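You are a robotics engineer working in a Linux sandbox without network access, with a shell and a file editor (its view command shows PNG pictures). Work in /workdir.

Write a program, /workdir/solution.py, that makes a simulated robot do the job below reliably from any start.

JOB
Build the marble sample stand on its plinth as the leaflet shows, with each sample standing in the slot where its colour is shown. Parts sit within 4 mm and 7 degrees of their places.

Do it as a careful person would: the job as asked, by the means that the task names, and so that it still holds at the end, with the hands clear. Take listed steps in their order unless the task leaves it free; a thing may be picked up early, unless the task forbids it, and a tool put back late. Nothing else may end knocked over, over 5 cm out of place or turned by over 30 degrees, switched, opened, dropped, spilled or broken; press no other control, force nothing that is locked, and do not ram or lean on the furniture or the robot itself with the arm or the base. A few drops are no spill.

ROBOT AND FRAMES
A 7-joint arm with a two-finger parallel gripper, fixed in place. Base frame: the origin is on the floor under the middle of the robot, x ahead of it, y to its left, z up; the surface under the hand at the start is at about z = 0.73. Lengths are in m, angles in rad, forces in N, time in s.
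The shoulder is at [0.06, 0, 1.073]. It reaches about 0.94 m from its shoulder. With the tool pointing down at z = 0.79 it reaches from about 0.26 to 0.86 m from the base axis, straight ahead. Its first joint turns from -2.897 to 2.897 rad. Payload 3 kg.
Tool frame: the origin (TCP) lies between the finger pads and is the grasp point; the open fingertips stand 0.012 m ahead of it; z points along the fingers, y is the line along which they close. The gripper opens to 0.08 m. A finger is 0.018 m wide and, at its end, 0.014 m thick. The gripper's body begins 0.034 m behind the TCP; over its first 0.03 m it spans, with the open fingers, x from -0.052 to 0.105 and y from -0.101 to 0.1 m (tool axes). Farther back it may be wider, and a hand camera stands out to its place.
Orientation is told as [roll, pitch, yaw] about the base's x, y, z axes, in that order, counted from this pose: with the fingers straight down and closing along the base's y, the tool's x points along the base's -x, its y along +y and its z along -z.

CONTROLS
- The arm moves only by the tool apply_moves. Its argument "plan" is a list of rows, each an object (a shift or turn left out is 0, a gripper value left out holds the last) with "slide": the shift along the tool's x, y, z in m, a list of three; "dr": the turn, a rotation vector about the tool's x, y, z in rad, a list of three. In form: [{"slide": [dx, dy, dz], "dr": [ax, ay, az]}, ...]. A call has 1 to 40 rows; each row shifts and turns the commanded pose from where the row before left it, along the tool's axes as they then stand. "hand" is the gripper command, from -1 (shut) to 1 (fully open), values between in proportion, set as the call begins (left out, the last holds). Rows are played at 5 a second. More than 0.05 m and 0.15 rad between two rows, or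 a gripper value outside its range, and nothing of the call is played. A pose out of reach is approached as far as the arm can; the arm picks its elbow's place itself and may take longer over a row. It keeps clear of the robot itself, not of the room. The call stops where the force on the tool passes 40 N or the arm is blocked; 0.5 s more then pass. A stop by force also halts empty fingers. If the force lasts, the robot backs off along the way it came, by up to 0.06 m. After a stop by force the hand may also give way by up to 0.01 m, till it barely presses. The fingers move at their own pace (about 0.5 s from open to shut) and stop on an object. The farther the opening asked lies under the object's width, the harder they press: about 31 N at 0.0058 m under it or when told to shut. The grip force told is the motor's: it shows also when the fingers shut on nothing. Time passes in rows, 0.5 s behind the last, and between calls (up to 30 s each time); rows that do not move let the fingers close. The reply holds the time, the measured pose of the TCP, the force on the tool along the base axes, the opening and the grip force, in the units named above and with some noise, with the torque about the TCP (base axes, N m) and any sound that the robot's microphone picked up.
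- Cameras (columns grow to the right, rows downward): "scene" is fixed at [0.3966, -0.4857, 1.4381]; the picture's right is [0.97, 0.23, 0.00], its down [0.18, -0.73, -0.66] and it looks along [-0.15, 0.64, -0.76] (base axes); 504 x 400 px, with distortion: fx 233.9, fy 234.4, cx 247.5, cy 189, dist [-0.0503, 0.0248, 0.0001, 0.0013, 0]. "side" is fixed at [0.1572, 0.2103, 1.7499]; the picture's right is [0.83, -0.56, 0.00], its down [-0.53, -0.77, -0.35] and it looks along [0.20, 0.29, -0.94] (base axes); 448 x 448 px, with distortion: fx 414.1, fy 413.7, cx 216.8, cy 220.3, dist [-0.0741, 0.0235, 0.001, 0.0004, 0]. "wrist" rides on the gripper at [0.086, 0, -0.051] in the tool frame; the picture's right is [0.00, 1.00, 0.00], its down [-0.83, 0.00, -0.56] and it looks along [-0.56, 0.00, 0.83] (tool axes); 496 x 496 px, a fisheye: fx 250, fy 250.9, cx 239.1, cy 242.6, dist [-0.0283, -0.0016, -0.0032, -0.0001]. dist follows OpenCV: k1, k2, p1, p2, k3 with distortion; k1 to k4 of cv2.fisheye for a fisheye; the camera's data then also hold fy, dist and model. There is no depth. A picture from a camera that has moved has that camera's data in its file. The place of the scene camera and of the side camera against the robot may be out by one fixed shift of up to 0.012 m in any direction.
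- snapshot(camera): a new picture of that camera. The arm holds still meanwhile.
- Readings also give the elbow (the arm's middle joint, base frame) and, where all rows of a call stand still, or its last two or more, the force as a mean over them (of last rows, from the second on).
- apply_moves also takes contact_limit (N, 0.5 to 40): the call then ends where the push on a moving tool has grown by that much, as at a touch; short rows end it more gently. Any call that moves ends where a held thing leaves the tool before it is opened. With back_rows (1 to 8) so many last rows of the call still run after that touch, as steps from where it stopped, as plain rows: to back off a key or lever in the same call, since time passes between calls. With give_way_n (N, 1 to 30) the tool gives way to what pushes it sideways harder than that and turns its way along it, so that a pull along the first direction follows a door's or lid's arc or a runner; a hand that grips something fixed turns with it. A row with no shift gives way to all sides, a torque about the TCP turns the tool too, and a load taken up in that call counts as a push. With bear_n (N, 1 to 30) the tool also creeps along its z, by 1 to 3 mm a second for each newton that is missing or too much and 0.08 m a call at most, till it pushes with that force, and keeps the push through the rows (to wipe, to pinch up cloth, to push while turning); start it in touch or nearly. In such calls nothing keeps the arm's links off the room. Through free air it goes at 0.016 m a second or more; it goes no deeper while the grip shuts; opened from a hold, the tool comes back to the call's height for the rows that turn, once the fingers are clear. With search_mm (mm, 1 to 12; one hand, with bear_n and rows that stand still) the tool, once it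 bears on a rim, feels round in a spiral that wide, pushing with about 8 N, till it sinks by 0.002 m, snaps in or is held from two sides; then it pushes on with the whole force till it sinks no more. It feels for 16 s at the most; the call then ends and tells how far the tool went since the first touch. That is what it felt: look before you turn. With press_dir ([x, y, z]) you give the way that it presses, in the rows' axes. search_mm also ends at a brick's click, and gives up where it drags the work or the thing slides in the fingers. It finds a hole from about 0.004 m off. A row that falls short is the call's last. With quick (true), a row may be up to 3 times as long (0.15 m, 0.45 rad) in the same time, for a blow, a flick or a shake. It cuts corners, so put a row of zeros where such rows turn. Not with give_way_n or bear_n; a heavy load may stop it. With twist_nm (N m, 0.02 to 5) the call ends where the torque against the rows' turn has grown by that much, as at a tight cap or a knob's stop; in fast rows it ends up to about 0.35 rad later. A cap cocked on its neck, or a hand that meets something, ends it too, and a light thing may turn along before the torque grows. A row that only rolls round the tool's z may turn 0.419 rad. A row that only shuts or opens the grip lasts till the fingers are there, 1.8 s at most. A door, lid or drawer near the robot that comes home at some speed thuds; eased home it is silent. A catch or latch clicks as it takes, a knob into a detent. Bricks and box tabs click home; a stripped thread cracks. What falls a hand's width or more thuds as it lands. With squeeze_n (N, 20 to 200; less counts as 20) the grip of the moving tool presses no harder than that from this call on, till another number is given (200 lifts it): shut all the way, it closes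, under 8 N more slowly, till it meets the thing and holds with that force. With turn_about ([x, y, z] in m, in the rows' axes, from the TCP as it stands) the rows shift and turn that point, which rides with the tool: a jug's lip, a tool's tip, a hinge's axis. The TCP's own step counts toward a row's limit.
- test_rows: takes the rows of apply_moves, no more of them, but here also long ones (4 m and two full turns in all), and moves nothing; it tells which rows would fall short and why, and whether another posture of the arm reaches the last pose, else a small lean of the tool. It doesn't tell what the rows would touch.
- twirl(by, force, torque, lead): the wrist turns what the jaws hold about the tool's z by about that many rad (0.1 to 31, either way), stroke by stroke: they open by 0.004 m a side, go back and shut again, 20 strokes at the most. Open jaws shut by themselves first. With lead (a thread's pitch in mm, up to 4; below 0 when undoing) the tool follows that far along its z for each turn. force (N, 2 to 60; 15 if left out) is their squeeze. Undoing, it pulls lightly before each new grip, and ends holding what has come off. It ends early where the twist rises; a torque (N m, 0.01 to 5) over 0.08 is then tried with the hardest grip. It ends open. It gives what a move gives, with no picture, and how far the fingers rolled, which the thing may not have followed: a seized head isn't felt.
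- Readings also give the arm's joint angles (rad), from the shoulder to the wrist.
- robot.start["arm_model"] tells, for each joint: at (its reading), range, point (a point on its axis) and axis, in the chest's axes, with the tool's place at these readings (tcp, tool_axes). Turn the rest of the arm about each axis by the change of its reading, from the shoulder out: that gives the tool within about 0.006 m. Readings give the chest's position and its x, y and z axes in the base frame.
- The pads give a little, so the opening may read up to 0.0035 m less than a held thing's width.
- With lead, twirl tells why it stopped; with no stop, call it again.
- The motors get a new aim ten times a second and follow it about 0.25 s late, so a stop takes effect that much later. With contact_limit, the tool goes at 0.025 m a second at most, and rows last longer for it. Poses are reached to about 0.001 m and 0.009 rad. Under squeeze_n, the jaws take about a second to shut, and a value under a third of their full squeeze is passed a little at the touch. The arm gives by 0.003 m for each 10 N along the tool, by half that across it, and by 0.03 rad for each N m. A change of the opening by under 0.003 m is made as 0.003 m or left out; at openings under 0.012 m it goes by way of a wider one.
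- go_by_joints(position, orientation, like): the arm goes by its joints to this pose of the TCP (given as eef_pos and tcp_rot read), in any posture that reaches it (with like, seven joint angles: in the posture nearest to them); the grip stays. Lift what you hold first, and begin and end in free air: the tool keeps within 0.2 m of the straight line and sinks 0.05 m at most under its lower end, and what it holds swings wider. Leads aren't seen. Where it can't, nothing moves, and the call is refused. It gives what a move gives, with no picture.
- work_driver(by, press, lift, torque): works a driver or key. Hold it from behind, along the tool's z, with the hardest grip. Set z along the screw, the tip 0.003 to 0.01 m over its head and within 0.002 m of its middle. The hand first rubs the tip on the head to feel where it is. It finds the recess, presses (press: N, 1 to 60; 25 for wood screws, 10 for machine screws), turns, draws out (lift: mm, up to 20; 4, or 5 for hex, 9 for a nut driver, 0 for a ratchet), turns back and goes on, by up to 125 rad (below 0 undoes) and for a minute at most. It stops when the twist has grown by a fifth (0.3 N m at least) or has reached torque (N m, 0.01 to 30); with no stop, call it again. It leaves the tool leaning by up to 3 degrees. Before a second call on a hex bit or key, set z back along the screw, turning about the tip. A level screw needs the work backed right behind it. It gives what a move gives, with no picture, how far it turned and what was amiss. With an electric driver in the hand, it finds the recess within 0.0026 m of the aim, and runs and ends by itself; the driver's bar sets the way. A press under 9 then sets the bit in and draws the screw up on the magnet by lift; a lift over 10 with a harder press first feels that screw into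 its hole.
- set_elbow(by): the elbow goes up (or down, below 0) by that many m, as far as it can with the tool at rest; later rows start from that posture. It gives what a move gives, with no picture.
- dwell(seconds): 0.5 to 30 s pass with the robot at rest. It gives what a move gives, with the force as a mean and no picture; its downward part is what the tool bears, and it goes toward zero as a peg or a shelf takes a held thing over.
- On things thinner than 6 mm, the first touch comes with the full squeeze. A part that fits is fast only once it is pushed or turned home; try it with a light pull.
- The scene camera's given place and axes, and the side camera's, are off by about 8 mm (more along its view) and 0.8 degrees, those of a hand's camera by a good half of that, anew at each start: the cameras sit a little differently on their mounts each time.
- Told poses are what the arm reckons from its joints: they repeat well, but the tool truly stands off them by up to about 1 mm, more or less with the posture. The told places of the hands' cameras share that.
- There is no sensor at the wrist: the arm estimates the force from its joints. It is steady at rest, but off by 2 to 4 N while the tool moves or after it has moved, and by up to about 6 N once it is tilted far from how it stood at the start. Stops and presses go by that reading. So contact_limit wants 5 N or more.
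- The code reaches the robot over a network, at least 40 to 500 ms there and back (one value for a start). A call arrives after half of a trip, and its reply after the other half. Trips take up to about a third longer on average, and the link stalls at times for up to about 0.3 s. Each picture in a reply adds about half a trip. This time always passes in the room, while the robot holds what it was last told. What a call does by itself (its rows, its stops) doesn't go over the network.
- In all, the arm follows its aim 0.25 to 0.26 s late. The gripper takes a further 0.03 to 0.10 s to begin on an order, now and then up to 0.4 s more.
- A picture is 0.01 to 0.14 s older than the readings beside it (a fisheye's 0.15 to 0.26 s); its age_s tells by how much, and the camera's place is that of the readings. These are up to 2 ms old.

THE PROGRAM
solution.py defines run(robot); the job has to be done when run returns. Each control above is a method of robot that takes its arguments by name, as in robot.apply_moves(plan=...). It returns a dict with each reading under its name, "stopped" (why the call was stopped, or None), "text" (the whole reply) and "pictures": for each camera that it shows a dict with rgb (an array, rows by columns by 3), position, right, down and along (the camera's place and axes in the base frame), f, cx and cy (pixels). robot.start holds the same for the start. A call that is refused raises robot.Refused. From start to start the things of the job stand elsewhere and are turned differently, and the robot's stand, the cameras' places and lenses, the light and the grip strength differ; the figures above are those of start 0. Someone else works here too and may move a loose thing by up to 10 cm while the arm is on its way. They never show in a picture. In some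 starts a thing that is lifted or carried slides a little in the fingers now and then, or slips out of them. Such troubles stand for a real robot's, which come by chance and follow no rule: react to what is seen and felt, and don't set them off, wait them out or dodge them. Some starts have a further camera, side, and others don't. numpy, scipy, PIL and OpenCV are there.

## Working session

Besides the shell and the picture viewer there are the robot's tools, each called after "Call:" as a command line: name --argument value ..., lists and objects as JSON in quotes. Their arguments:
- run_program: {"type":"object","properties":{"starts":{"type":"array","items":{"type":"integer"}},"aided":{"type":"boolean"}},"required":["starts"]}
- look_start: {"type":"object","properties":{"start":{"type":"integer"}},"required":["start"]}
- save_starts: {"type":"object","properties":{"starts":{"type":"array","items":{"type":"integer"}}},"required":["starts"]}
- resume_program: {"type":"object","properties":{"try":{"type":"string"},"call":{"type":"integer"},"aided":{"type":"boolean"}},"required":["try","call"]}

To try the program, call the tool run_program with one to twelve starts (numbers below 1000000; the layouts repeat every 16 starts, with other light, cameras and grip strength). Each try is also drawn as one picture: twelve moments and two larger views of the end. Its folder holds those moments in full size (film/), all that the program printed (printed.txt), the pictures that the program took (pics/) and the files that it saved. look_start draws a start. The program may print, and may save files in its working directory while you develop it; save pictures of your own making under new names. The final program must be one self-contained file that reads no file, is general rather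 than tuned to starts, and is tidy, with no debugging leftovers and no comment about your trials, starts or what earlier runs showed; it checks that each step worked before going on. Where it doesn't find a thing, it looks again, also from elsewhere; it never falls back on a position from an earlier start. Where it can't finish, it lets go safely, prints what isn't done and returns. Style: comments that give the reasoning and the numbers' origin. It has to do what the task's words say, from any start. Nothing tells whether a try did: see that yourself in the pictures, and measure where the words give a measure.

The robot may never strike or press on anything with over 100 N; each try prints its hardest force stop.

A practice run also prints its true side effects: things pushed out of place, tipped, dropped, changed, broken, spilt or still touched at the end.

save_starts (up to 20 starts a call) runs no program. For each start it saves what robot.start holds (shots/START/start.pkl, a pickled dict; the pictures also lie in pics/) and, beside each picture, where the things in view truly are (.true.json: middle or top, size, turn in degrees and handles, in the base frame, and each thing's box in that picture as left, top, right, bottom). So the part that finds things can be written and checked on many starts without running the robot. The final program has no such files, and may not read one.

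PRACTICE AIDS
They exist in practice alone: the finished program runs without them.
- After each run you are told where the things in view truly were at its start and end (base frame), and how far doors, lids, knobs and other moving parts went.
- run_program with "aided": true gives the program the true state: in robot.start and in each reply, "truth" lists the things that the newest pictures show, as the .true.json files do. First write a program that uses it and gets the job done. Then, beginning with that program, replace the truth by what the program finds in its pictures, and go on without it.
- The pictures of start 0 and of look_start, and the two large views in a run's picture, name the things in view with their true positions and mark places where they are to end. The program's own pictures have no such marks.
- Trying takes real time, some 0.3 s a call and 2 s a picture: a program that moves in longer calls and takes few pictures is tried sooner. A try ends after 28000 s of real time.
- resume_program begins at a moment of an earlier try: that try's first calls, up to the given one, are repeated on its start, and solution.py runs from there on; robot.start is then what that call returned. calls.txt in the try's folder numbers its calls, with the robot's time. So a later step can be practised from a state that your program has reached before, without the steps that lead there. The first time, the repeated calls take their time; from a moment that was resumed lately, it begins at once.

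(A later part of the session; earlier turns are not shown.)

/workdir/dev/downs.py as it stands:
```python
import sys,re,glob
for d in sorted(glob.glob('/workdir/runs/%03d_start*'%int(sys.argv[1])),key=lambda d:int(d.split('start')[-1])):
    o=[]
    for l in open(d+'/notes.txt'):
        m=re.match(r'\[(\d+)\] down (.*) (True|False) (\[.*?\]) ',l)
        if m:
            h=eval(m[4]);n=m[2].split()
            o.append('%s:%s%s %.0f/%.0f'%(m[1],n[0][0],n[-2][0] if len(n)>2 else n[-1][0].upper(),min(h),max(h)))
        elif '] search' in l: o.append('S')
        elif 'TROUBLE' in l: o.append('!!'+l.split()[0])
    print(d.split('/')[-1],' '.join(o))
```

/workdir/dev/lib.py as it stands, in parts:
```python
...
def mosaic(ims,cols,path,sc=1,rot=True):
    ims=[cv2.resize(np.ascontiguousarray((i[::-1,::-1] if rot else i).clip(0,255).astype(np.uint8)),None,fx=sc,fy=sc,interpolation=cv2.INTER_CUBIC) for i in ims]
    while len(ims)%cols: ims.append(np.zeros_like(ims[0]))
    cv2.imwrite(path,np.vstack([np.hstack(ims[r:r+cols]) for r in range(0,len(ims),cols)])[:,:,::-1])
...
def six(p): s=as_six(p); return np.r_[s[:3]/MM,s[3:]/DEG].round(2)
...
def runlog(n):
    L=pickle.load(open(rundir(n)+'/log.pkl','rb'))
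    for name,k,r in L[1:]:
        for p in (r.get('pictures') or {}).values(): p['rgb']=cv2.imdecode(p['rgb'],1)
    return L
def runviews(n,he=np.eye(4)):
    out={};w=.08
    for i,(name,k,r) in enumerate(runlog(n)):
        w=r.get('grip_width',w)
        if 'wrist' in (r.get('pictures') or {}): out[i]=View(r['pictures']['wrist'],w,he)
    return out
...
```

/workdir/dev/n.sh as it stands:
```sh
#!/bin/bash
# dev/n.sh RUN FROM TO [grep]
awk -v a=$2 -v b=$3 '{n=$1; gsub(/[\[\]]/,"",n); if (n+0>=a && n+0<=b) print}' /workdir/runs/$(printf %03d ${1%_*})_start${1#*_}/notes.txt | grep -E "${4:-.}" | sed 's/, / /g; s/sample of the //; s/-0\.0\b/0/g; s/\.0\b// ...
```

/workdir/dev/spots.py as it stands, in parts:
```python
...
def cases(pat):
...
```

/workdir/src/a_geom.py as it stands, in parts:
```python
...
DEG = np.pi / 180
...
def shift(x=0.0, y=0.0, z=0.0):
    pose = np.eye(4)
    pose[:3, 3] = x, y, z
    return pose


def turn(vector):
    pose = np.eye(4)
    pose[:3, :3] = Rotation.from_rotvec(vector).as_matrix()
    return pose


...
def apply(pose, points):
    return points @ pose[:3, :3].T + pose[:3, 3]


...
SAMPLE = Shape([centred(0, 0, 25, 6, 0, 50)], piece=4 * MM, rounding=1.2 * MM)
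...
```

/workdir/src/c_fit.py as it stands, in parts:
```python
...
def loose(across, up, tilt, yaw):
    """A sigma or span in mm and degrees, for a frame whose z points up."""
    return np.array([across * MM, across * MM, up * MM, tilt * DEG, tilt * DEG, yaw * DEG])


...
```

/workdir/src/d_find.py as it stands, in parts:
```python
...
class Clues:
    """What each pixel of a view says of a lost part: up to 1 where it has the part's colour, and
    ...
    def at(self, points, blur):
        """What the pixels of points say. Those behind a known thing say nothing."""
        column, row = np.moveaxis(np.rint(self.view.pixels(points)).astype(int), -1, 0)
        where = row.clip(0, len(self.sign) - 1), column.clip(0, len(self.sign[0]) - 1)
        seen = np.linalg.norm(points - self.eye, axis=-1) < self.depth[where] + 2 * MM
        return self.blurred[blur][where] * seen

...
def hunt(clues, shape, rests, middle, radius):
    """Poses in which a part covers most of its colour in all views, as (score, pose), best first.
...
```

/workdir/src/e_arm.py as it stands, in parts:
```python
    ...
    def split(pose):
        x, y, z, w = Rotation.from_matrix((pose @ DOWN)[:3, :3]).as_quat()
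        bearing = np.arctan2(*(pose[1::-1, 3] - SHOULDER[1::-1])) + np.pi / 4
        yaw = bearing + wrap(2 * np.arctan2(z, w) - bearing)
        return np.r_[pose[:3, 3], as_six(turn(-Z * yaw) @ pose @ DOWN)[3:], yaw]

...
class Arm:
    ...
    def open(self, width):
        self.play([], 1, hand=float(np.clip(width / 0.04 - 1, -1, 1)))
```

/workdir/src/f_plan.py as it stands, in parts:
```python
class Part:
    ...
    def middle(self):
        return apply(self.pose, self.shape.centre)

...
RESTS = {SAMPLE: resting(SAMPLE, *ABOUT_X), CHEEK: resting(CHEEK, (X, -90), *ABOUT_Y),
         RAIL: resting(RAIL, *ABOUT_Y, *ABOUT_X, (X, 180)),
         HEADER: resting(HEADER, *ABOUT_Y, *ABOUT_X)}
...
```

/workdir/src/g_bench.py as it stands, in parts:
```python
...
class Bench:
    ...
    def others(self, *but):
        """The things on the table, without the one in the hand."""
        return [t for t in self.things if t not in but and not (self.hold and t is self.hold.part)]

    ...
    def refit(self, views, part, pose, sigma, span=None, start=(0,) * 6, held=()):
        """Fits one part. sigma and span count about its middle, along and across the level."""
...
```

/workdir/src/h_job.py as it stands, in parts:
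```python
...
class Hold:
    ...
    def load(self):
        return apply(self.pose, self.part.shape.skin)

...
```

Call:
run_program --starts '[131,143,133,112]' --aided true

```text
start 131: the program ran to its end; ended at 1150 s after 554 calls; force stops 0; side effects: none; picture: runs/021_start131/film.png
truly, at the start (base frame, m): stepped cheek middle [0.762, 0.419, 0.823], turned -52.0 degrees; stepped cheek middle [0.803, 0.368, 0.823], turned -52.0 degrees; slotted rail middle [0.513, 0.164, 0.742], turned 134.0 degrees; slotted rail middle [0.709, 0.221, 0.742], turned -59.0 degrees; header sign middle [0.404, 0.745, 0.759], turned -48.0 degrees; black marble sample middle [0.319, 0.667, 0.761], turned -48.0 degrees; yellow marble sample middle [0.415, 0.644, 0.761], turned -48.0 degrees; green marble sample middle [0.305, 0.765, 0.761], turned -48.0 degrees; red marble sample middle [0.36, 0.704, 0.761], turned -48.0 degrees; white marble sample middle [0.334, 0.57, 0.761], turned -48.0 degrees; blue marble sample middle [0.279, 0.63, 0.761], turned -48.0 degrees; brown marble sample middle [0.375, 0.607, 0.761], turned -48.0 degrees; pink marble sample middle [0.224, 0.691, 0.761], turned -48.0 degrees; grey marble sample middle [0.264, 0.728, 0.761], turned -48.0 degrees; sample holder middle [0.342, 0.688, 0.739], turned -48.0 degrees; stand plinth middle [0.529, 0.458, 0.741], turned -45.0 degrees
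truly, at the end (base frame, m): stepped cheek middle [0.469, 0.546, 0.823], turned -45.0 degrees; stepped cheek middle [0.617, 0.399, 0.823], turned -45.0 degrees; slotted rail middle [0.52, 0.45, 0.782], turned 135.0 degrees; slotted rail middle [0.552, 0.482, 0.824], turned -45.0 degrees; header sign middle [0.576, 0.505, 0.903], turned -45.0 degrees; black marble sample middle [0.444, 0.46, 0.765], turned -45.0 degrees; yellow marble sample middle [0.488, 0.417, 0.765], turned -45.0 degrees; green marble sample middle [0.531, 0.373, 0.765], turned -45.0 degrees; red marble sample middle [0.476, 0.494, 0.807], turned -44.0 degrees; white marble sample middle [0.52, 0.451, 0.807], turned -44.0 degrees; blue marble sample middle [0.531, 0.397, 0.777], turned -137.0 degrees; brown marble sample middle [0.508, 0.526, 0.849], turned -45.0 degrees; pink marble sample middle [0.552, 0.482, 0.849], turned -44.0 degrees; grey marble sample middle [0.597, 0.439, 0.849], turned -45.0 degrees; stand plinth middle [0.529, 0.458, 0.741], turned -45.0 degrees; sample holder middle [0.342, 0.688, 0.739], turned -48.0 degrees
The right sample of the middle row: the arm was stopped on its way (stopped in row 14: the held thing left the tool; the commanded pose is now the measured one).
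The right sample of the middle row: it can't be found.
The right sample of the middle row: it can't be found.
The centre sample of the back row: it does not come up.
The right sample of the middle row: it can't be found.
The right sample of the middle row: it can't be found.
The right sample of the middle row: it can't be found.
The right sample of the middle row: it can't be found.
Stopped, since not all of the parts could be put in. Not in place: right sample of the middle row.

start 143: the program ran to its end; ended at 737 s after 365 calls; force stops 0; side effects: none; picture: runs/021_start143/film.png
truly, at the start (base frame, m): stepped cheek middle [0.615, 0.441, 0.823], turned -54.0 degrees; stepped cheek middle [0.654, 0.387, 0.823], turned -54.0 degrees; slotted rail middle [0.6, 0.284, 0.742], turned -48.0 degrees; slotted rail middle [0.444, 0.306, 0.742], turned 155.0 degrees; header sign middle [0.27, 0.831, 0.759], turned -37.0 degrees; black marble sample middle [0.201, 0.739, 0.761], turned -37.0 degrees; yellow marble sample middle [0.299, 0.733, 0.761], turned -37.0 degrees; green marble sample middle [0.169, 0.833, 0.761], turned -37.0 degrees; red marble sample middle [0.234, 0.783, 0.761], turned -37.0 degrees; white marble sample middle [0.233, 0.646, 0.761], turned -37.0 degrees; blue marble sample middle [0.167, 0.696, 0.761], turned -37.0 degrees; brown marble sample middle [0.266, 0.69, 0.761], turned -37.0 degrees; pink marble sample middle [0.102, 0.745, 0.761], turned -37.0 degrees; grey marble sample middle [0.135, 0.789, 0.761], turned -37.0 degrees; cheek holder middle [0.634, 0.414, 0.742], turned -54.0 degrees; black coupler middle [0.787, 0.112, 0.738], turned 45.0 degrees
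truly, at the end (base frame, m): stepped cheek middle [0.364, 0.652, 0.823], turned -45.0 degrees; stepped cheek middle [0.51, 0.505, 0.823], turned -45.0 degrees; slotted rail middle [0.414, 0.555, 0.782], turned -45.0 degrees; slotted rail middle [0.447, 0.588, 0.824], turned 135.0 degrees; header sign middle [0.47, 0.611, 0.903], turned -45.0 degrees; black marble sample middle [0.338, 0.567, 0.765], turned -45.0 degrees; yellow marble sample middle [0.382, 0.523, 0.765], turned -45.0 degrees; green marble sample middle [0.426, 0.479, 0.765], turned -44.0 degrees; red marble sample middle [0.371, 0.6, 0.807], turned -45.0 degrees; white marble sample middle [0.415, 0.555, 0.807], turned -45.0 degrees; blue marble sample middle [0.458, 0.511, 0.807], turned -45.0 degrees; brown marble sample middle [0.403, 0.631, 0.849], turned -45.0 degrees; pink marble sample middle [0.446, 0.588, 0.849], turned -45.0 degrees; grey marble sample middle [0.49, 0.544, 0.849], turned -45.0 degrees; stand plinth middle [0.423, 0.564, 0.741], turned -45.0 degrees; cheek holder middle [0.634, 0.414, 0.742], turned -54.0 degrees
The left cheek: the arm was stopped on its way (stopped in row 2: the held thing left the tool; the commanded pose is now the measured one).
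The stand is built, and every part was seen in its place.

start 133: the program ran to its end; ended at 509 s after 332 calls; force stops 0; side effects: none; picture: runs/021_start133/film.png
truly, at the start (base frame, m): stepped cheek middle [0.744, -0.223, 0.823], turned -77.0 degrees; stepped cheek middle [0.759, -0.287, 0.823], turned -77.0 degrees; slotted rail middle [0.564, -0.319, 0.742], turned -63.0 degrees; slotted rail middle [0.369, -0.05, 0.742], turned 73.0 degrees; header sign middle [0.647, 0.289, 0.759], turned -97.0 degrees; black marble sample middle [0.533, 0.303, 0.761], turned -97.0 degrees; yellow marble sample middle [0.577, 0.215, 0.761], turned -97.0 degrees; green marble sample middle [0.597, 0.378, 0.761], turned -97.0 degrees; red marble sample middle [0.587, 0.296, 0.761], turned -97.0 degrees; white marble sample middle [0.468, 0.228, 0.761], turned -97.0 degrees; blue marble sample middle [0.478, 0.31, 0.761], turned -97.0 degrees; brown marble sample middle [0.523, 0.222, 0.761], turned -97.0 degrees; pink marble sample middle [0.488, 0.391, 0.761], turned -97.0 degrees; grey marble sample middle [0.543, 0.384, 0.761], turned -97.0 degrees; stand plinth middle [0.648, 0.0, 0.741], turned -90.0 degrees
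truly, at the end (base frame, m): stepped cheek middle [0.667, 0.104, 0.823], turned -90.0 degrees; stepped cheek middle [0.668, -0.104, 0.823], turned -90.0 degrees; slotted rail middle [0.682, 0.001, 0.824], turned 90.0 degrees; slotted rail middle [0.636, 0.0, 0.782], turned 90.0 degrees; header sign middle [0.714, 0.0, 0.903], turned -90.0 degrees; black marble sample middle [0.59, 0.062, 0.765], turned -90.0 degrees; yellow marble sample middle [0.59, 0.0, 0.765], turned -90.0 degrees; green marble sample middle [0.59, -0.062, 0.765], turned -90.0 degrees; red marble sample middle [0.635, 0.062, 0.807], turned -90.0 degrees; white marble sample middle [0.636, 0.0, 0.807], turned -90.0 degrees; blue marble sample middle [0.636, -0.062, 0.807], turned -90.0 degrees; brown marble sample middle [0.681, 0.063, 0.849], turned -90.0 degrees; pink marble sample middle [0.681, 0.001, 0.849], turned -90.0 degrees; grey marble sample middle [0.682, -0.061, 0.849], turned -90.0 degrees; stand plinth middle [0.648, 0.0, 0.741], turned -90.0 degrees; sample holder middle [0.563, 0.299, 0.739], turned -97.0 degrees
The stand is built, and every part was seen in its place.

start 112: the program ran to its end; ended at 1157 s after 590 calls; force stops 0; side effects: none; picture: runs/021_start112/film.png
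truly, at the start (base frame, m): stepped cheek middle [0.668, 0.485, 0.823], turned -49.0 degrees; stepped cheek middle [0.712, 0.436, 0.823], turned -49.0 degrees; slotted rail middle [0.465, 0.214, 0.742], turned -176.0 degrees; slotted rail middle [0.603, 0.313, 0.742], turned -61.0 degrees; header sign middle [0.233, 0.802, 0.759], turned -54.0 degrees; black marble sample middle [0.141, 0.734, 0.761], turned -54.0 degrees; yellow marble sample middle [0.234, 0.701, 0.761], turned -54.0 degrees; green marble sample middle [0.136, 0.833, 0.761], turned -54.0 degrees; red marble sample middle [0.185, 0.767, 0.761], turned -54.0 degrees; white marble sample middle [0.145, 0.635, 0.761], turned -54.0 degrees; blue marble sample middle [0.096, 0.701, 0.761], turned -54.0 degrees; brown marble sample middle [0.189, 0.668, 0.761], turned -54.0 degrees; pink marble sample middle [0.048, 0.767, 0.761], turned -54.0 degrees; grey marble sample middle [0.092, 0.8, 0.761], turned -54.0 degrees; stand plinth middle [0.423, 0.564, 0.741], turned -45.0 degrees
truly, at the end (base frame, m): stepped cheek middle [0.363, 0.652, 0.823], turned -45.0 degrees; stepped cheek middle [0.51, 0.504, 0.823], turned -45.0 degrees; slotted rail middle [0.446, 0.588, 0.824], turned -45.0 degrees; slotted rail middle [0.414, 0.555, 0.782], turned -45.0 degrees; header sign middle [0.47, 0.611, 0.903], turned -45.0 degrees; black marble sample middle [0.338, 0.567, 0.765], turned -45.0 degrees; yellow marble sample middle [0.382, 0.523, 0.765], turned -45.0 degrees; green marble sample middle [0.425, 0.479, 0.765], turned -45.0 degrees; red marble sample middle [0.371, 0.599, 0.807], turned -45.0 degrees; white marble sample middle [0.414, 0.555, 0.807], turned -45.0 degrees; blue marble sample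 middle [0.457, 0.511, 0.807], turned -45.0 degrees; brown marble sample middle [0.402, 0.631, 0.849], turned -45.0 degrees; pink marble sample middle [0.446, 0.588, 0.849], turned -137.0 degrees; grey marble sample middle [0.49, 0.544, 0.849], turned -45.0 degrees; stand plinth middle [0.423, 0.564, 0.741], turned -45.0 degrees; sample holder middle [0.164, 0.753, 0.739], turned -54.0 degrees
The back rail: the arm was stopped on its way (stopped in row 11: the held thing left the tool; the commanded pose is now the measured one).
The centre sample of the back row: the arm was stopped on its way (stopped in row 12: the held thing left the tool; the commanded pose is now the measured one).
The centre sample of the back row: it is not where it was.
The centre sample of the back row: it is not where it was.
The centre sample of the back row: it is not where it was.
The centre sample of the back row: it is not where it was.
The centre sample of the back row: it is not where it was.
The centre sample of the back row: it is not where it was.
The centre sample of the back row: it is not where it was.
The centre sample of the back row: it is not where it was.
The centre sample of the back row: it is not where it was.
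The centre sample of the back row: it is not where it was.
The centre sample of the back row: it is not where it was.
The centre sample of the back row: it is not where it was.
The centre sample of the back row: the fingers did not close on it.
The stand is built, and every part was seen in its place.
```

```bash
cd /workdir && python dev/check.py 21; python dev/downs.py 21; W=150 dev/n.sh 21_131 0 9999 'TROUBLE|spot|found' | head -40
```

```text
021_start112 calls 591 worst 1.5 ok  downs 14 troubles 15
     [102] SLIP slotted (+4 calls, up 149) -> [0.492, 0.195, 0.744] tilt 90
     [383] SLIP pink (+4 calls, up 118) -> [0.309, 0.608, 0.777] tilt 3
021_start131 calls 555 worst 1.6 BAD 1 downs 13 troubles 8
     [254] slide blue (+1 feel) [ 4.2  0.6 16.3] tilt 0>1
     [257] SLIP blue (+4 calls, up 90) -> [0.531, 0.397, 0.777] tilt 90
     [396] SLIP pink (+1 calls, up 23) -> [0.223, 0.691, 0.761] tilt 0
021_start133 calls 333 worst 1.4 ok  downs 14 troubles 0
     [210] slide red (+4) [1.4 0.1 8. ] tilt 0>1
     [297] slide grey (+6) [ 3.1 -0.9  4.7] tilt 2>1
021_start143 calls 366 worst 1.0 ok  downs 14 troubles 1
     [27] SLIP stepped (+2 calls, up 51) -> [0.61, 0.438, 0.832] tilt 11
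     [138] slide yellow (+1 feel) [-5.2  0.4 20.9] tilt 0>0
     [139] slide yellow (+2) [-7.8 -0.5 27.4] tilt 0>0
     [331] slide grey (+4) [ 2.3 -0.5  3.8] tilt 0>0
021_start112 35:lC -0/1 61:rC -0/0 88:fR -0/-0 !![102] 176:bR -1/-0 207:hH -0/1 228:lf -0/0 250:rf 0/1 268:cf 8/8 290:lm 0/0 312:rm -3/-2 330:cm 8/8 350:lb -0/0 369:rb 0/1 !![383] !![393] !![403] !![413] !![423] !![433] !![443] !![453] !![463] !![473] !![483] !![493] !![507] !![520] 584:cb 8/8
021_start131 37:lC -1/-0 59:rC -0/0 86:fR 0/0 115:bR -1/-1 142:hH 0/1 163:lf 0/1 185:rf 0/1 223:cf 8/8 S 243:lm 0/0 !![257] !![292] !![326] 343:cm 8/8 364:lb 0/0 385:rb -0/-0 !![396] 418:cb 8/8 !![462] !![495] !![529] !![552]
021_start133 37:lC 0/0 59:rC 0/0 84:fR -0/0 113:bR -0/0 140:hH 0/1 161:lf 0/0 179:rf 0/0 197:cf 8/8 217:lm 1/1 235:rm 0/0 261:cm 8/8 281:lb -0/0 S 305:rb -0/0 326:cb 8/8
021_start143 !![27] 53:lC -1/1 75:rC -0/1 102:fR 0/0 127:bR -0/0 152:hH -0/0 173:lf -0/0 S 192:rf 0/1 230:cf 8/8 252:lm 0/1 274:rm -3/-2 294:cm 8/8 317:lb 0/0 340:rb 1/1 359:cb 8/8
[208] spot centre front row 0.8 0.43 [413.22 344.74 730.11 0.75 0.49 0.61] 0.14
[208] spot centre front row 0.8 0.43 [413.2 344.58 730.47 0.45 0.38 0.63] 0.58
[208] spot centre front row 0.8 0.43 [413.16 344.65 730.25 -0.75 0.95 -179.35] 0.31
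[208] spot centre front row 0.78 0.43 [412.93 344.44 730.89 0.12 0.73 0.62] 0.88
[208] spot centre front row 0.8 0.43 [413.19 344.67 730.21 -0.73 1.01 -179.38] 0.27
[208] found centre front row 0.53 None [413.16 344.65 730.25 0.61 0.48 0.65] [413.37 344.39 755.25]
[257] TROUBLE right middle row the arm was stopped on its way (stopped in row 14: the held thing left the tool; the commanded pose is now the measured
[266] spot right middle row 0.4 0.28 [941.43 175.14 791.9 -3.63 36.47 -104.19] 30
[266] spot right middle row 0.42 0.3 [983.49 182.54 781.63 61 -40.82 51.59] 28.33
[266] spot right middle row 0.46 0.29 [958.17 168.85 774.24 29.18 4.96 79.86] 30
[266] spot right middle row 0.4 0.29 [957.5 162.27 772.65 14.26 21.57 72.05] 30
[266] spot right middle row 0.49 0.31 [1003.97 173.01 765.65 29.5 58.5 -101.64] 15.4
[266] spot right middle row 0.48 0.3 [1016.72 161.81 794.54 -124.78 -112.45 63.32] 12.49
[266] spot right middle row 0.46 0.31 [997.4 170.37 766.06 23.18 51.75 -95.71] 17.33
[266] spot right middle row 0.37 0.3 [980.47 134.63 784.98 -96.18 -31.97 -53.25] 26.22
[266] spot right middle row 0.5 0.3 [1027.13 126.11 785.31 -77.62 124.16 63.93] 5.48
[266] spot right middle row 0.44 0.31 [997.12 163.33 757.43 -2.73 45.53 -106.82] 16.49
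[266] spot right middle row 0.45 0.31 [989.17 144.33 759.81 7.3 42.1 77.86] 17.11
[266] spot right middle row 0.44 0.31 [1014.03 155.18 741.94 30.85 15.29 72.21] 6.64
[268] spot right middle row 0.6 0.17 [547.09 371.92 738.09 -0.87 38.31 135.04] -10.99
[268] found right middle row 0.25 None [547.09 371.92 738.09 -30.39 -0.69 -40.12] [551.18 383.64 759.79]
[276] spot right middle row 0.47 0.23 [1030.4 147 797.57 88.98 -78.19 -5.61] 26.75
[276] spot right middle row 0.47 0.22 [1015.89 120.23 802.56 -93.39 -79.13 -11.43] 26.87
[278] spot right middle row 0.45 0.23 [971.03 126.56 792.25 24.29 6.99 98.23] 30
[278] spot right middle row 0.46 0.22 [972.42 181.91 790.4 83.77 -31.64 52.58] 30
[280] spot right middle row 0.54 0.19 [991.76 158.31 742.93 24.29 27.9 90.2] 9.4
[282] spot right middle row 0.46 0.29 [537.87 398.89 756 -2.33 -2.29 135.57] 3.56
[282] spot right middle row 0.52 0.3 [539.76 396.63 751.36 -2.5 -7.93 -42.74] -3.96
[282] found right middle row 0.28 None [539.76 396.63 751.36 -2.5 -7.93 -42.74] [537.01 398.85 776.11]
[292] spot right middle row 0.48 0.21 [1007.74 148.72 739.82 7.05 44.51 75.49] -3.84
[292] TROUBLE right middle row it can't be found  79.4
[300] spot right middle row 0.44 0.29 [950.46 176.97 787.53 3.16 38.78 -101.39] 30
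[300] spot right middle row 0.45 0.29 [946.39 169.81 777.32 28.7 16.03 75.65] 30
[300] spot right middle row 0.46 0.32 [1001.32 178.76 771.15 45.99 72 -104.21] 17.98
[300] spot right middle row 0.46 0.32 [998.41 182.41 772.4 65.86 -42.21 49.52] 18.67
[300] spot right middle row 0.43 0.31 [1012.62 169.89 758.36 30.5 66.03 -105.09] 7.58
[300] spot right middle row 0.5 0.32 [997.62 134.63 796.69 -64.43 123.83 74.59] 22.13
[300] spot right middle row 0.49 0.3 [972.23 163.12 761.22 23.9 15.41 79.74] 27.43
[300] spot right middle row 0.43 0.32 [1025.47 160.48 789.32 -119.87 -106.27 64.22] 9.69
[300] spot right middle row 0.48 0.32 [966.42 157.3 773.19 -39.83 18.99 -96.13] 30
```

View /workdir/runs/021_start131/film.png

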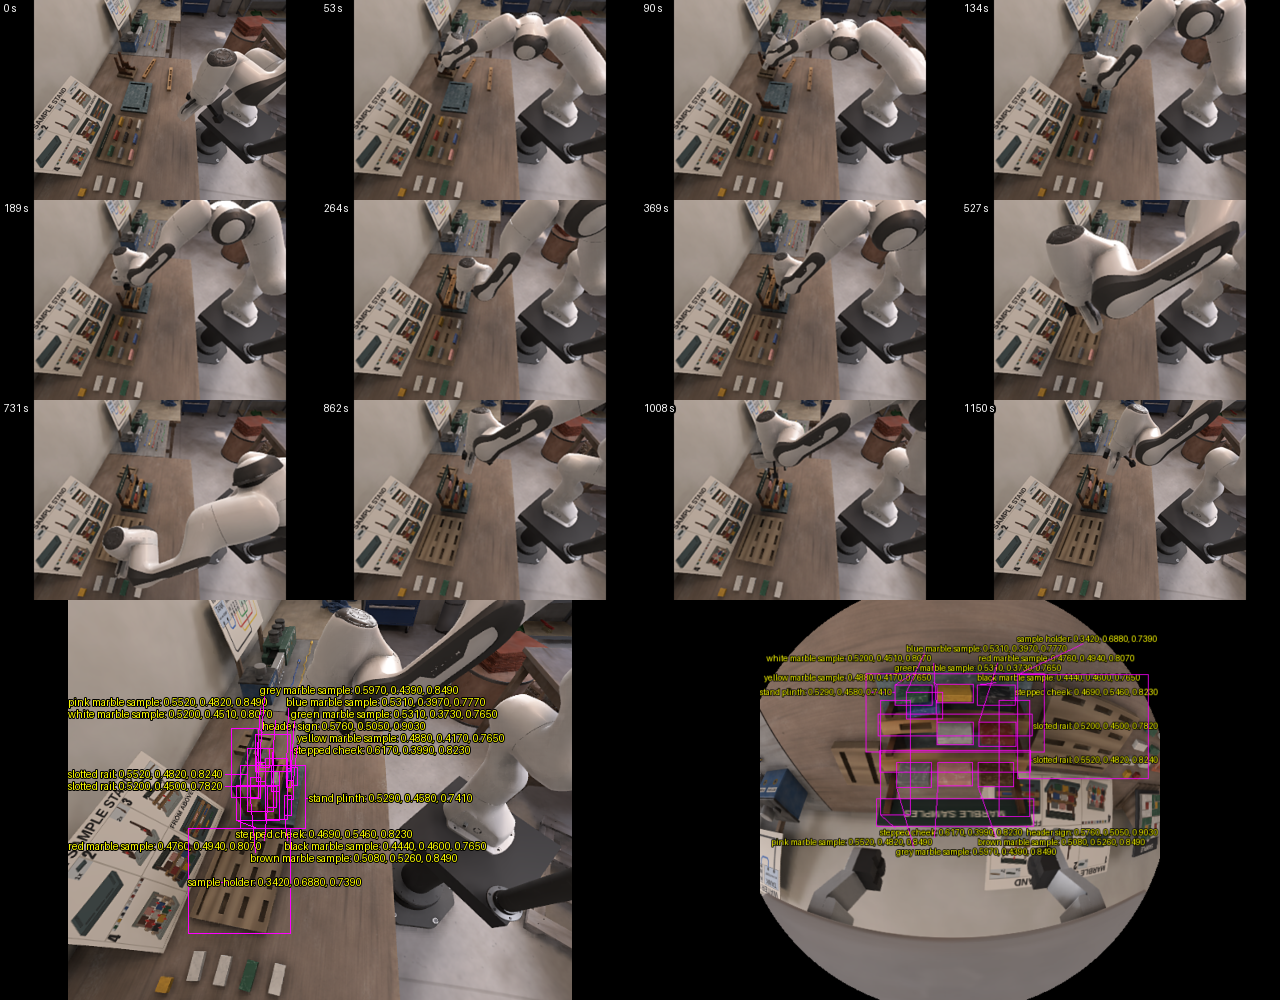

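```bash
cd /workdir && cat dev/spots.py dev/sp.sh | cut -c1-240; python - <<'E'
exec(open('dev/lib.py').read())
V=runviews('21_131'); L=runlog('21_131')
print([i for i in V if 255<i<295])
for i in (255,256,257): print(i,L[i][0],L[i][2].get('eef_pos'))
S=pickle.load(open('runs/021_start131/spots.pkl','rb'))
for s in S[:14]: print(s['i'],s['part'],s['radius'],[v[0] for v in s['views']],[six(t[1])[:3] for t in s['things'] if t[0]==s['part']])
mosaic([V[i].rgb for i in sorted(V) if 257<i<292][:12],4,'pics/t.png',0.9)
E
```

```text
# re-runs the dumped searches for lost parts with the present code and compares with the truth
import sys;ARGS=sys.argv[1:]
exec(open('/workdir/dev/lib.py').read())
import time
note=lambda *a:None
KIND={'plinth':(PLINTH,GREEN_STONE),'rack':(RACK,BARE),'holder':(CHEEK_HOLDER,BARE),'leaflet':(LEAFLET,anything),'cheek':(CHEEK,DARK_WOOD),'rail':(RAIL,PALE_WOOD),'header':(HEADER,GREEN_PAINT),'sample':(SAMPLE,None)}
TN={CHEEK:'stepped',RAIL:'slotted',HEADER:'header',SAMPLE:'marble sample'}
def cases(pat):
  for d in sorted(glob.glob('/workdir/runs/%s*/spots.pkl'%pat)):
    S=pickle.load(open(d,'rb'))
    if not S: continue
    L=pickle.load(open(d.replace('spots','log'),'rb'))
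    for s in S:
        b=Bench(None);b.table=s['table'];b.plinth=Part('p',PLINTH,HERE,None)
        old=colour_at,match_colours;g=globals();g['colour_at']=lambda *a:np.zeros(3);g['match_colours']=lambda *a:(range(9),1)
        b.list_parts([],*[HERE]*5);g['colour_at'],g['match_colours']=old;b.plinth.name='plinth';b.plinth.looks=GREEN_STONE
        by={t.name:t for t in b.things}
        for n,pose,base,lost,args,home in s['things']:
            t=by[n];t.pose=pose;t.base=by.get(base);t.lost=lost
            if args: t.looks=like(*args)
            if home is not None: t.home=(t.home[0],home)
        vs=[]
        for idx,cam,hand,boxes,tab in s['views']:
            p=dict(L[idx][2]['pictures']['wrist']);p['rgb']=cv2.imdecode(p['rgb'],1);v=View(p,.08,HERE);v.camera,v.hand,v.hand_boxes,v.table=cam,hand,boxes,tab;vs.append(v)
        part=by[s['part']];T=[t for k in range(s['i'],s['i']-7,-1) for t in L[k][2].get('truth',[]) if TN[part.shape] in t['name']]
        away=lambda t:min([np.linalg.norm(o.middle()-t['centre']) for o in b.others(part) if o.shape is part.shape]+[1])
        T=[t for t in T if away(t)>.012];t=T[0] if T else None
        yield d.split('/')[-2],s,b,vs,part,t
if __name__=='__main__':
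  for pat in ARGS:
    for name,s,b,vs,part,t in cases(pat):
        if len(vs)<2: continue
        t0=time.time();ok=b.spot(vs,part,max(s['radius'],.2))
        e=np.linalg.norm(part.middle()-t['centre'])*1000 if t else -1
        print(name,s['i'],part.name[:11],len(vs),'OK ' if ok and e<3 else 'MISS' if not ok else 'WRONG','%.1f'%e,'m%.2f'%getattr(b,'best',0),t and (t['centre'],t['yaw'],t['tilt']),'tilt %.0f'%np.degrees(np.arccos(part.pose[2,2])),part.base 
#!/bin/bash
# dev/sp.sh 'patterns A' 'patterns B'
cd /workdir; set -f; (python dev/spots.py $1 > /tmp/s1.txt 2>&1 & python dev/spots.py $2 > /tmp/s2.txt 2>&1; wait); cat /tmp/s1.txt /tmp/s2.txt > /tmp/s.txt
grep -v ' OK ' /tmp/s.txt | cut -c10-; echo OK $(grep -c ' OK ' /tmp/s.txt); grep ' OK ' /tmp/s.txt | grep -o ' m0\.[0-9]*' | sort | head -8 | tr -d '\n'
[256, 260, 262, 264, 266, 268, 270, 272, 274, 276, 278, 280, 282, 284, 286, 288, 290, 292, 294]
255 apply_moves [0.2788, 0.6291, 0.8299]
256 snapshot None
257 apply_moves [0.5644, 0.4039, 0.8699]
208 centre sample of the front row 0.25 [204, 206, 208] [array([415.07, 343.84, 729.68])]
264 right sample of the middle row 0.25 [260, 262, 264] [array([564.82, 405.16, 729.77])]
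266 right sample of the middle row 1 [266] [array([564.82, 405.16, 729.77])]
268 right sample of the middle row 1 [268] [array([564.82, 405.16, 729.77])]
274 right sample of the middle row 0.2 [270, 272, 274] [array([547.09, 371.92, 738.09])]
276 right sample of the middle row 1 [276] [array([564.82, 405.16, 729.77])]
278 right sample of the middle row 1 [278] [array([564.82, 405.16, 729.77])]
280 right sample of the middle row 1 [280] [array([564.82, 405.16, 729.77])]
282 right sample of the middle row 1 [282] [array([564.82, 405.16, 729.77])]
288 right sample of the middle row 0.2 [284, 286, 288] [array([539.76, 396.63, 751.36])]
290 right sample of the middle row 1 [290] [array([564.82, 405.16, 729.77])]
292 right sample of the middle row 1 [292] [array([564.82, 405.16, 729.77])]
298 right sample of the middle row 0.25 [294, 296, 298] [array([564.82, 405.16, 729.77])]
300 right sample of the middle row 1 [300] [array([564.82, 405.16, 729.77])]
```

View /workdir/pics/t.png

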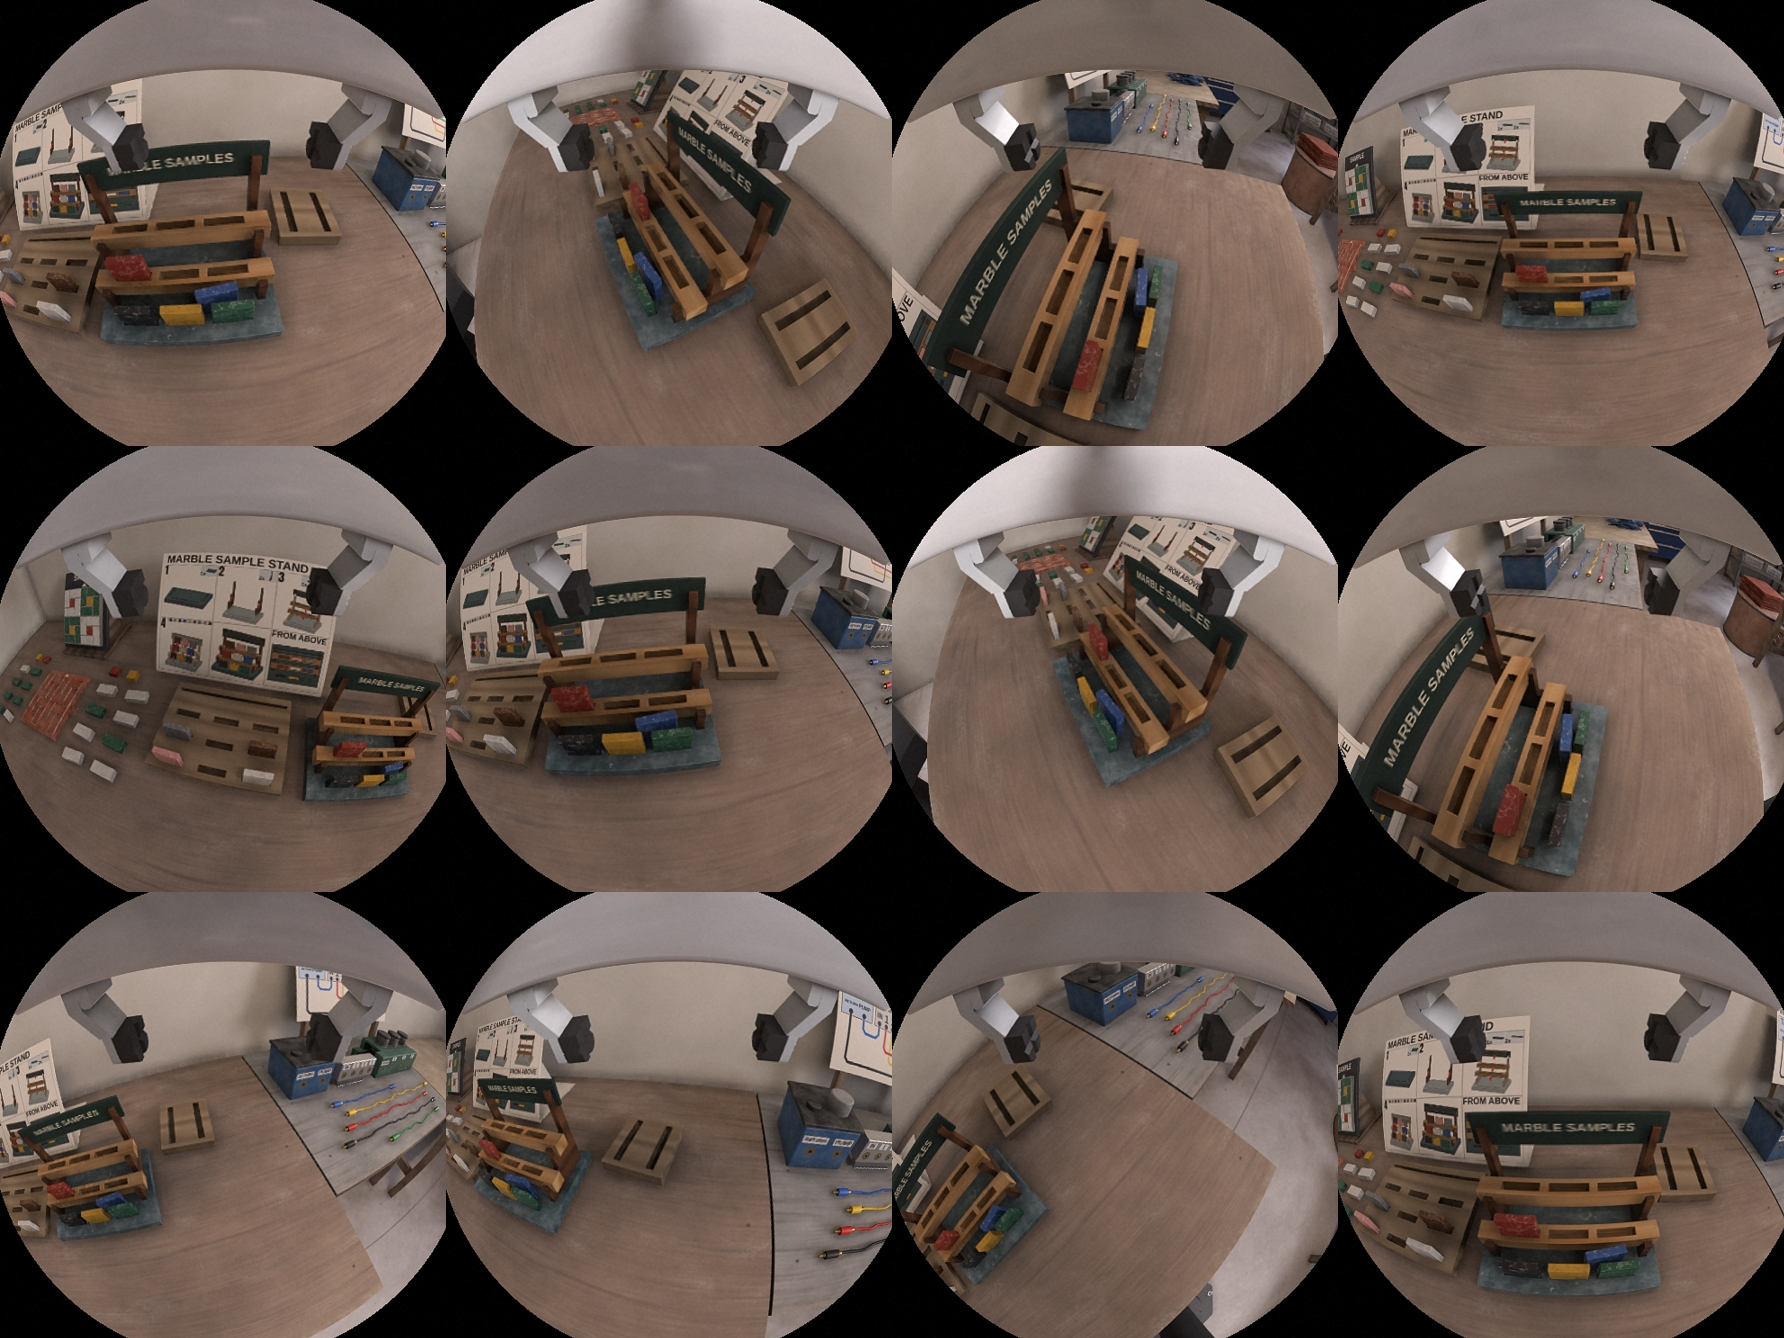

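```bash
cd /workdir && cat > /tmp/d1.py <<'E'
import sys; sys.argv=['x']
exec(open('/workdir/dev/spots.py').read().split("if __name__")[0])
def note(*a): print(' '.join(str(np.round(x, 2).tolist()) if isinstance(x, (np.ndarray, float)) else str(x) for x in a))
for name,s,b,vs,part,t in cases('021_start131'):
    if s['i']!=264: continue
    print(t, part.looks.args if hasattr(part.looks,'args') else [x[4] for x in s['things'] if x[0]==part.name])
    clues=[Clues(v,part,b.others(part),b.table) for v in vs]
    true=shift(.531,.397,.777)@turn(Z*-45*DEG)@shift(z=-.025)
    for sc,p in hunt(clues,part.shape,RESTS[part.shape],np.r_[part.middle()[:2],b.table],.25): print(round(sc,1),apply(p,SAMPLE.centre)*1000,six(p)[3:])
    for yaw in (-45,-41,-49,-37):
        f=b.refit(vs,part,shift(.531,.397,.777)@turn(Z*yaw*DEG)@shift(z=-.025),loose(5,5,4,4),loose(3,0,0,2))
        print([c.at(apply(f.pose,SAMPLE.core),1.5).mean().round(2) for c in clues])
    ims=[]
    for v,c in zip(vs,clues):
        ims.append(v.rgb); ims.append(np.repeat((c.sign[...,None]*127+128),3,2))
    mosaic(ims,3,'/workdir/pics/t.png',1.2)
E
python /tmp/d1.py
```

```text
colours range(0, 9) 1
colours range(0, 9) 1
{'name': 'blue marble sample', 'centre': [0.531, 0.397, 0.777], 'size': [0.05, 0.012, 0.05], 'yaw': -137.0, 'tilt': 90, 'foot_top_z': [0.752, 0.802]} [(array([-0.314,  0.429, -0.069], dtype=float32), (0.08, 0.08, 0.3))]
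231499.4 [538.194 408.689 787.938] [ 34.17 127.66  94.36]
229262.5 [525.281 398.568 795.716] [ 11.87   0.94 -31.59]
218174.9 [528.887 396.785 795.619] [ 10.55 -14.71 150.46]
216755.3 [540.878 407.571 786.155] [  28.78 -100.19  -84.08]
215436.1 [531.134 394.554 790.584] [  5.26  -1.67 148.89]
199191.1 [541.953 398.798 784.136] [-54.37 -88.72  83.42]
198777.8 [536.82  403.217 785.01 ] [ 93.93 -28.94 -28.59]
184129.5 [543.244 406.512 787.257] [-89.82  43.85 -45.35]
180858.6 [543.91  405.388 786.759] [-87.87  46.93 -45.4 ]
173483.5 [541.455 403.091 784.759] [-82.11 -17.46  40.75]
162177.2 [536.95  405.606 781.329] [65.63 62.46 43.  ]
149212.4 [536.224 399.85  771.707] [-22.35  28.73 -78.21]
refit right sample of the middle row [-0.26, 1.0, -0.39, 1.5, 0.97, -0.2] 0.49 0.47 68
[np.float64(0.12), np.float64(0.22), np.float64(0.28)]
refit right sample of the middle row [0.29, -2.63, -0.5, -0.64, -0.36, 4.15] 0.85 0.79 65
[np.float64(0.08), np.float64(0.18), np.float64(0.44)]
refit right sample of the middle row [-0.74, 1.71, -0.57, -2.66, 1.56, -2.17] 0.5 0.47 71
[np.float64(0.11), np.float64(0.17), np.float64(0.27)]
refit right sample of the middle row [-0.01, -2.53, -0.5, -0.36, -0.08, 0.31] 0.85 0.79 65
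[np.float64(0.08), np.float64(0.18), np.float64(0.43)]
colours range(0, 9) 1
colours range(0, 9) 1
colours range(0, 9) 1
colours range(0, 9) 1
colours range(0, 9) 1
colours range(0, 9) 1
colours range(0, 9) 1
colours range(0, 9) 1
colours range(0, 9) 1
colours range(0, 9) 1
colours range(0, 9) 1
colours range(0, 9) 1
colours range(0, 9) 1
colours range(0, 9) 1
colours range(0, 9) 1
colours range(0, 9) 1
colours range(0, 9) 1
colours range(0, 9) 1
colours range(0, 9) 1
colours range(0, 9) 1
colours range(0, 9) 1
colours range(0, 9) 1
colours range(0, 9) 1
colours range(0, 9) 1
colours range(0, 9) 1
colours range(0, 9) 1
colours range(0, 9) 1
colours range(0, 9) 1
colours range(0, 9) 1
colours range(0, 9) 1
colours range(0, 9) 1
colours range(0, 9) 1
colours range(0, 9) 1
colours range(0, 9) 1
colours range(0, 9) 1
colours range(0, 9) 1
colours range(0, 9) 1
colours range(0, 9) 1
colours range(0, 9) 1
colours range(0, 9) 1
colours range(0, 9) 1
colours range(0, 9) 1
colours range(0, 9) 1
colours range(0, 9) 1
colours range(0, 9) 1
colours range(0, 9) 1
colours range(0, 9) 1
colours range(0, 9) 1
colours range(0, 9) 1
colours range(0, 9) 1
colours range(0, 9) 1
colours range(0, 9) 1
colours range(0, 9) 1
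colours range(0, 9) 1
colours range(0, 9) 1
colours range(0, 9) 1
colours range(0, 9) 1
colours range(0, 9) 1
colours range(0, 9) 1
colours range(0, 9) 1
colours range(0, 9) 1
colours range(0, 9) 1
colours range(0, 9) 1
colours range(0, 9) 1
colours range(0, 9) 1
```

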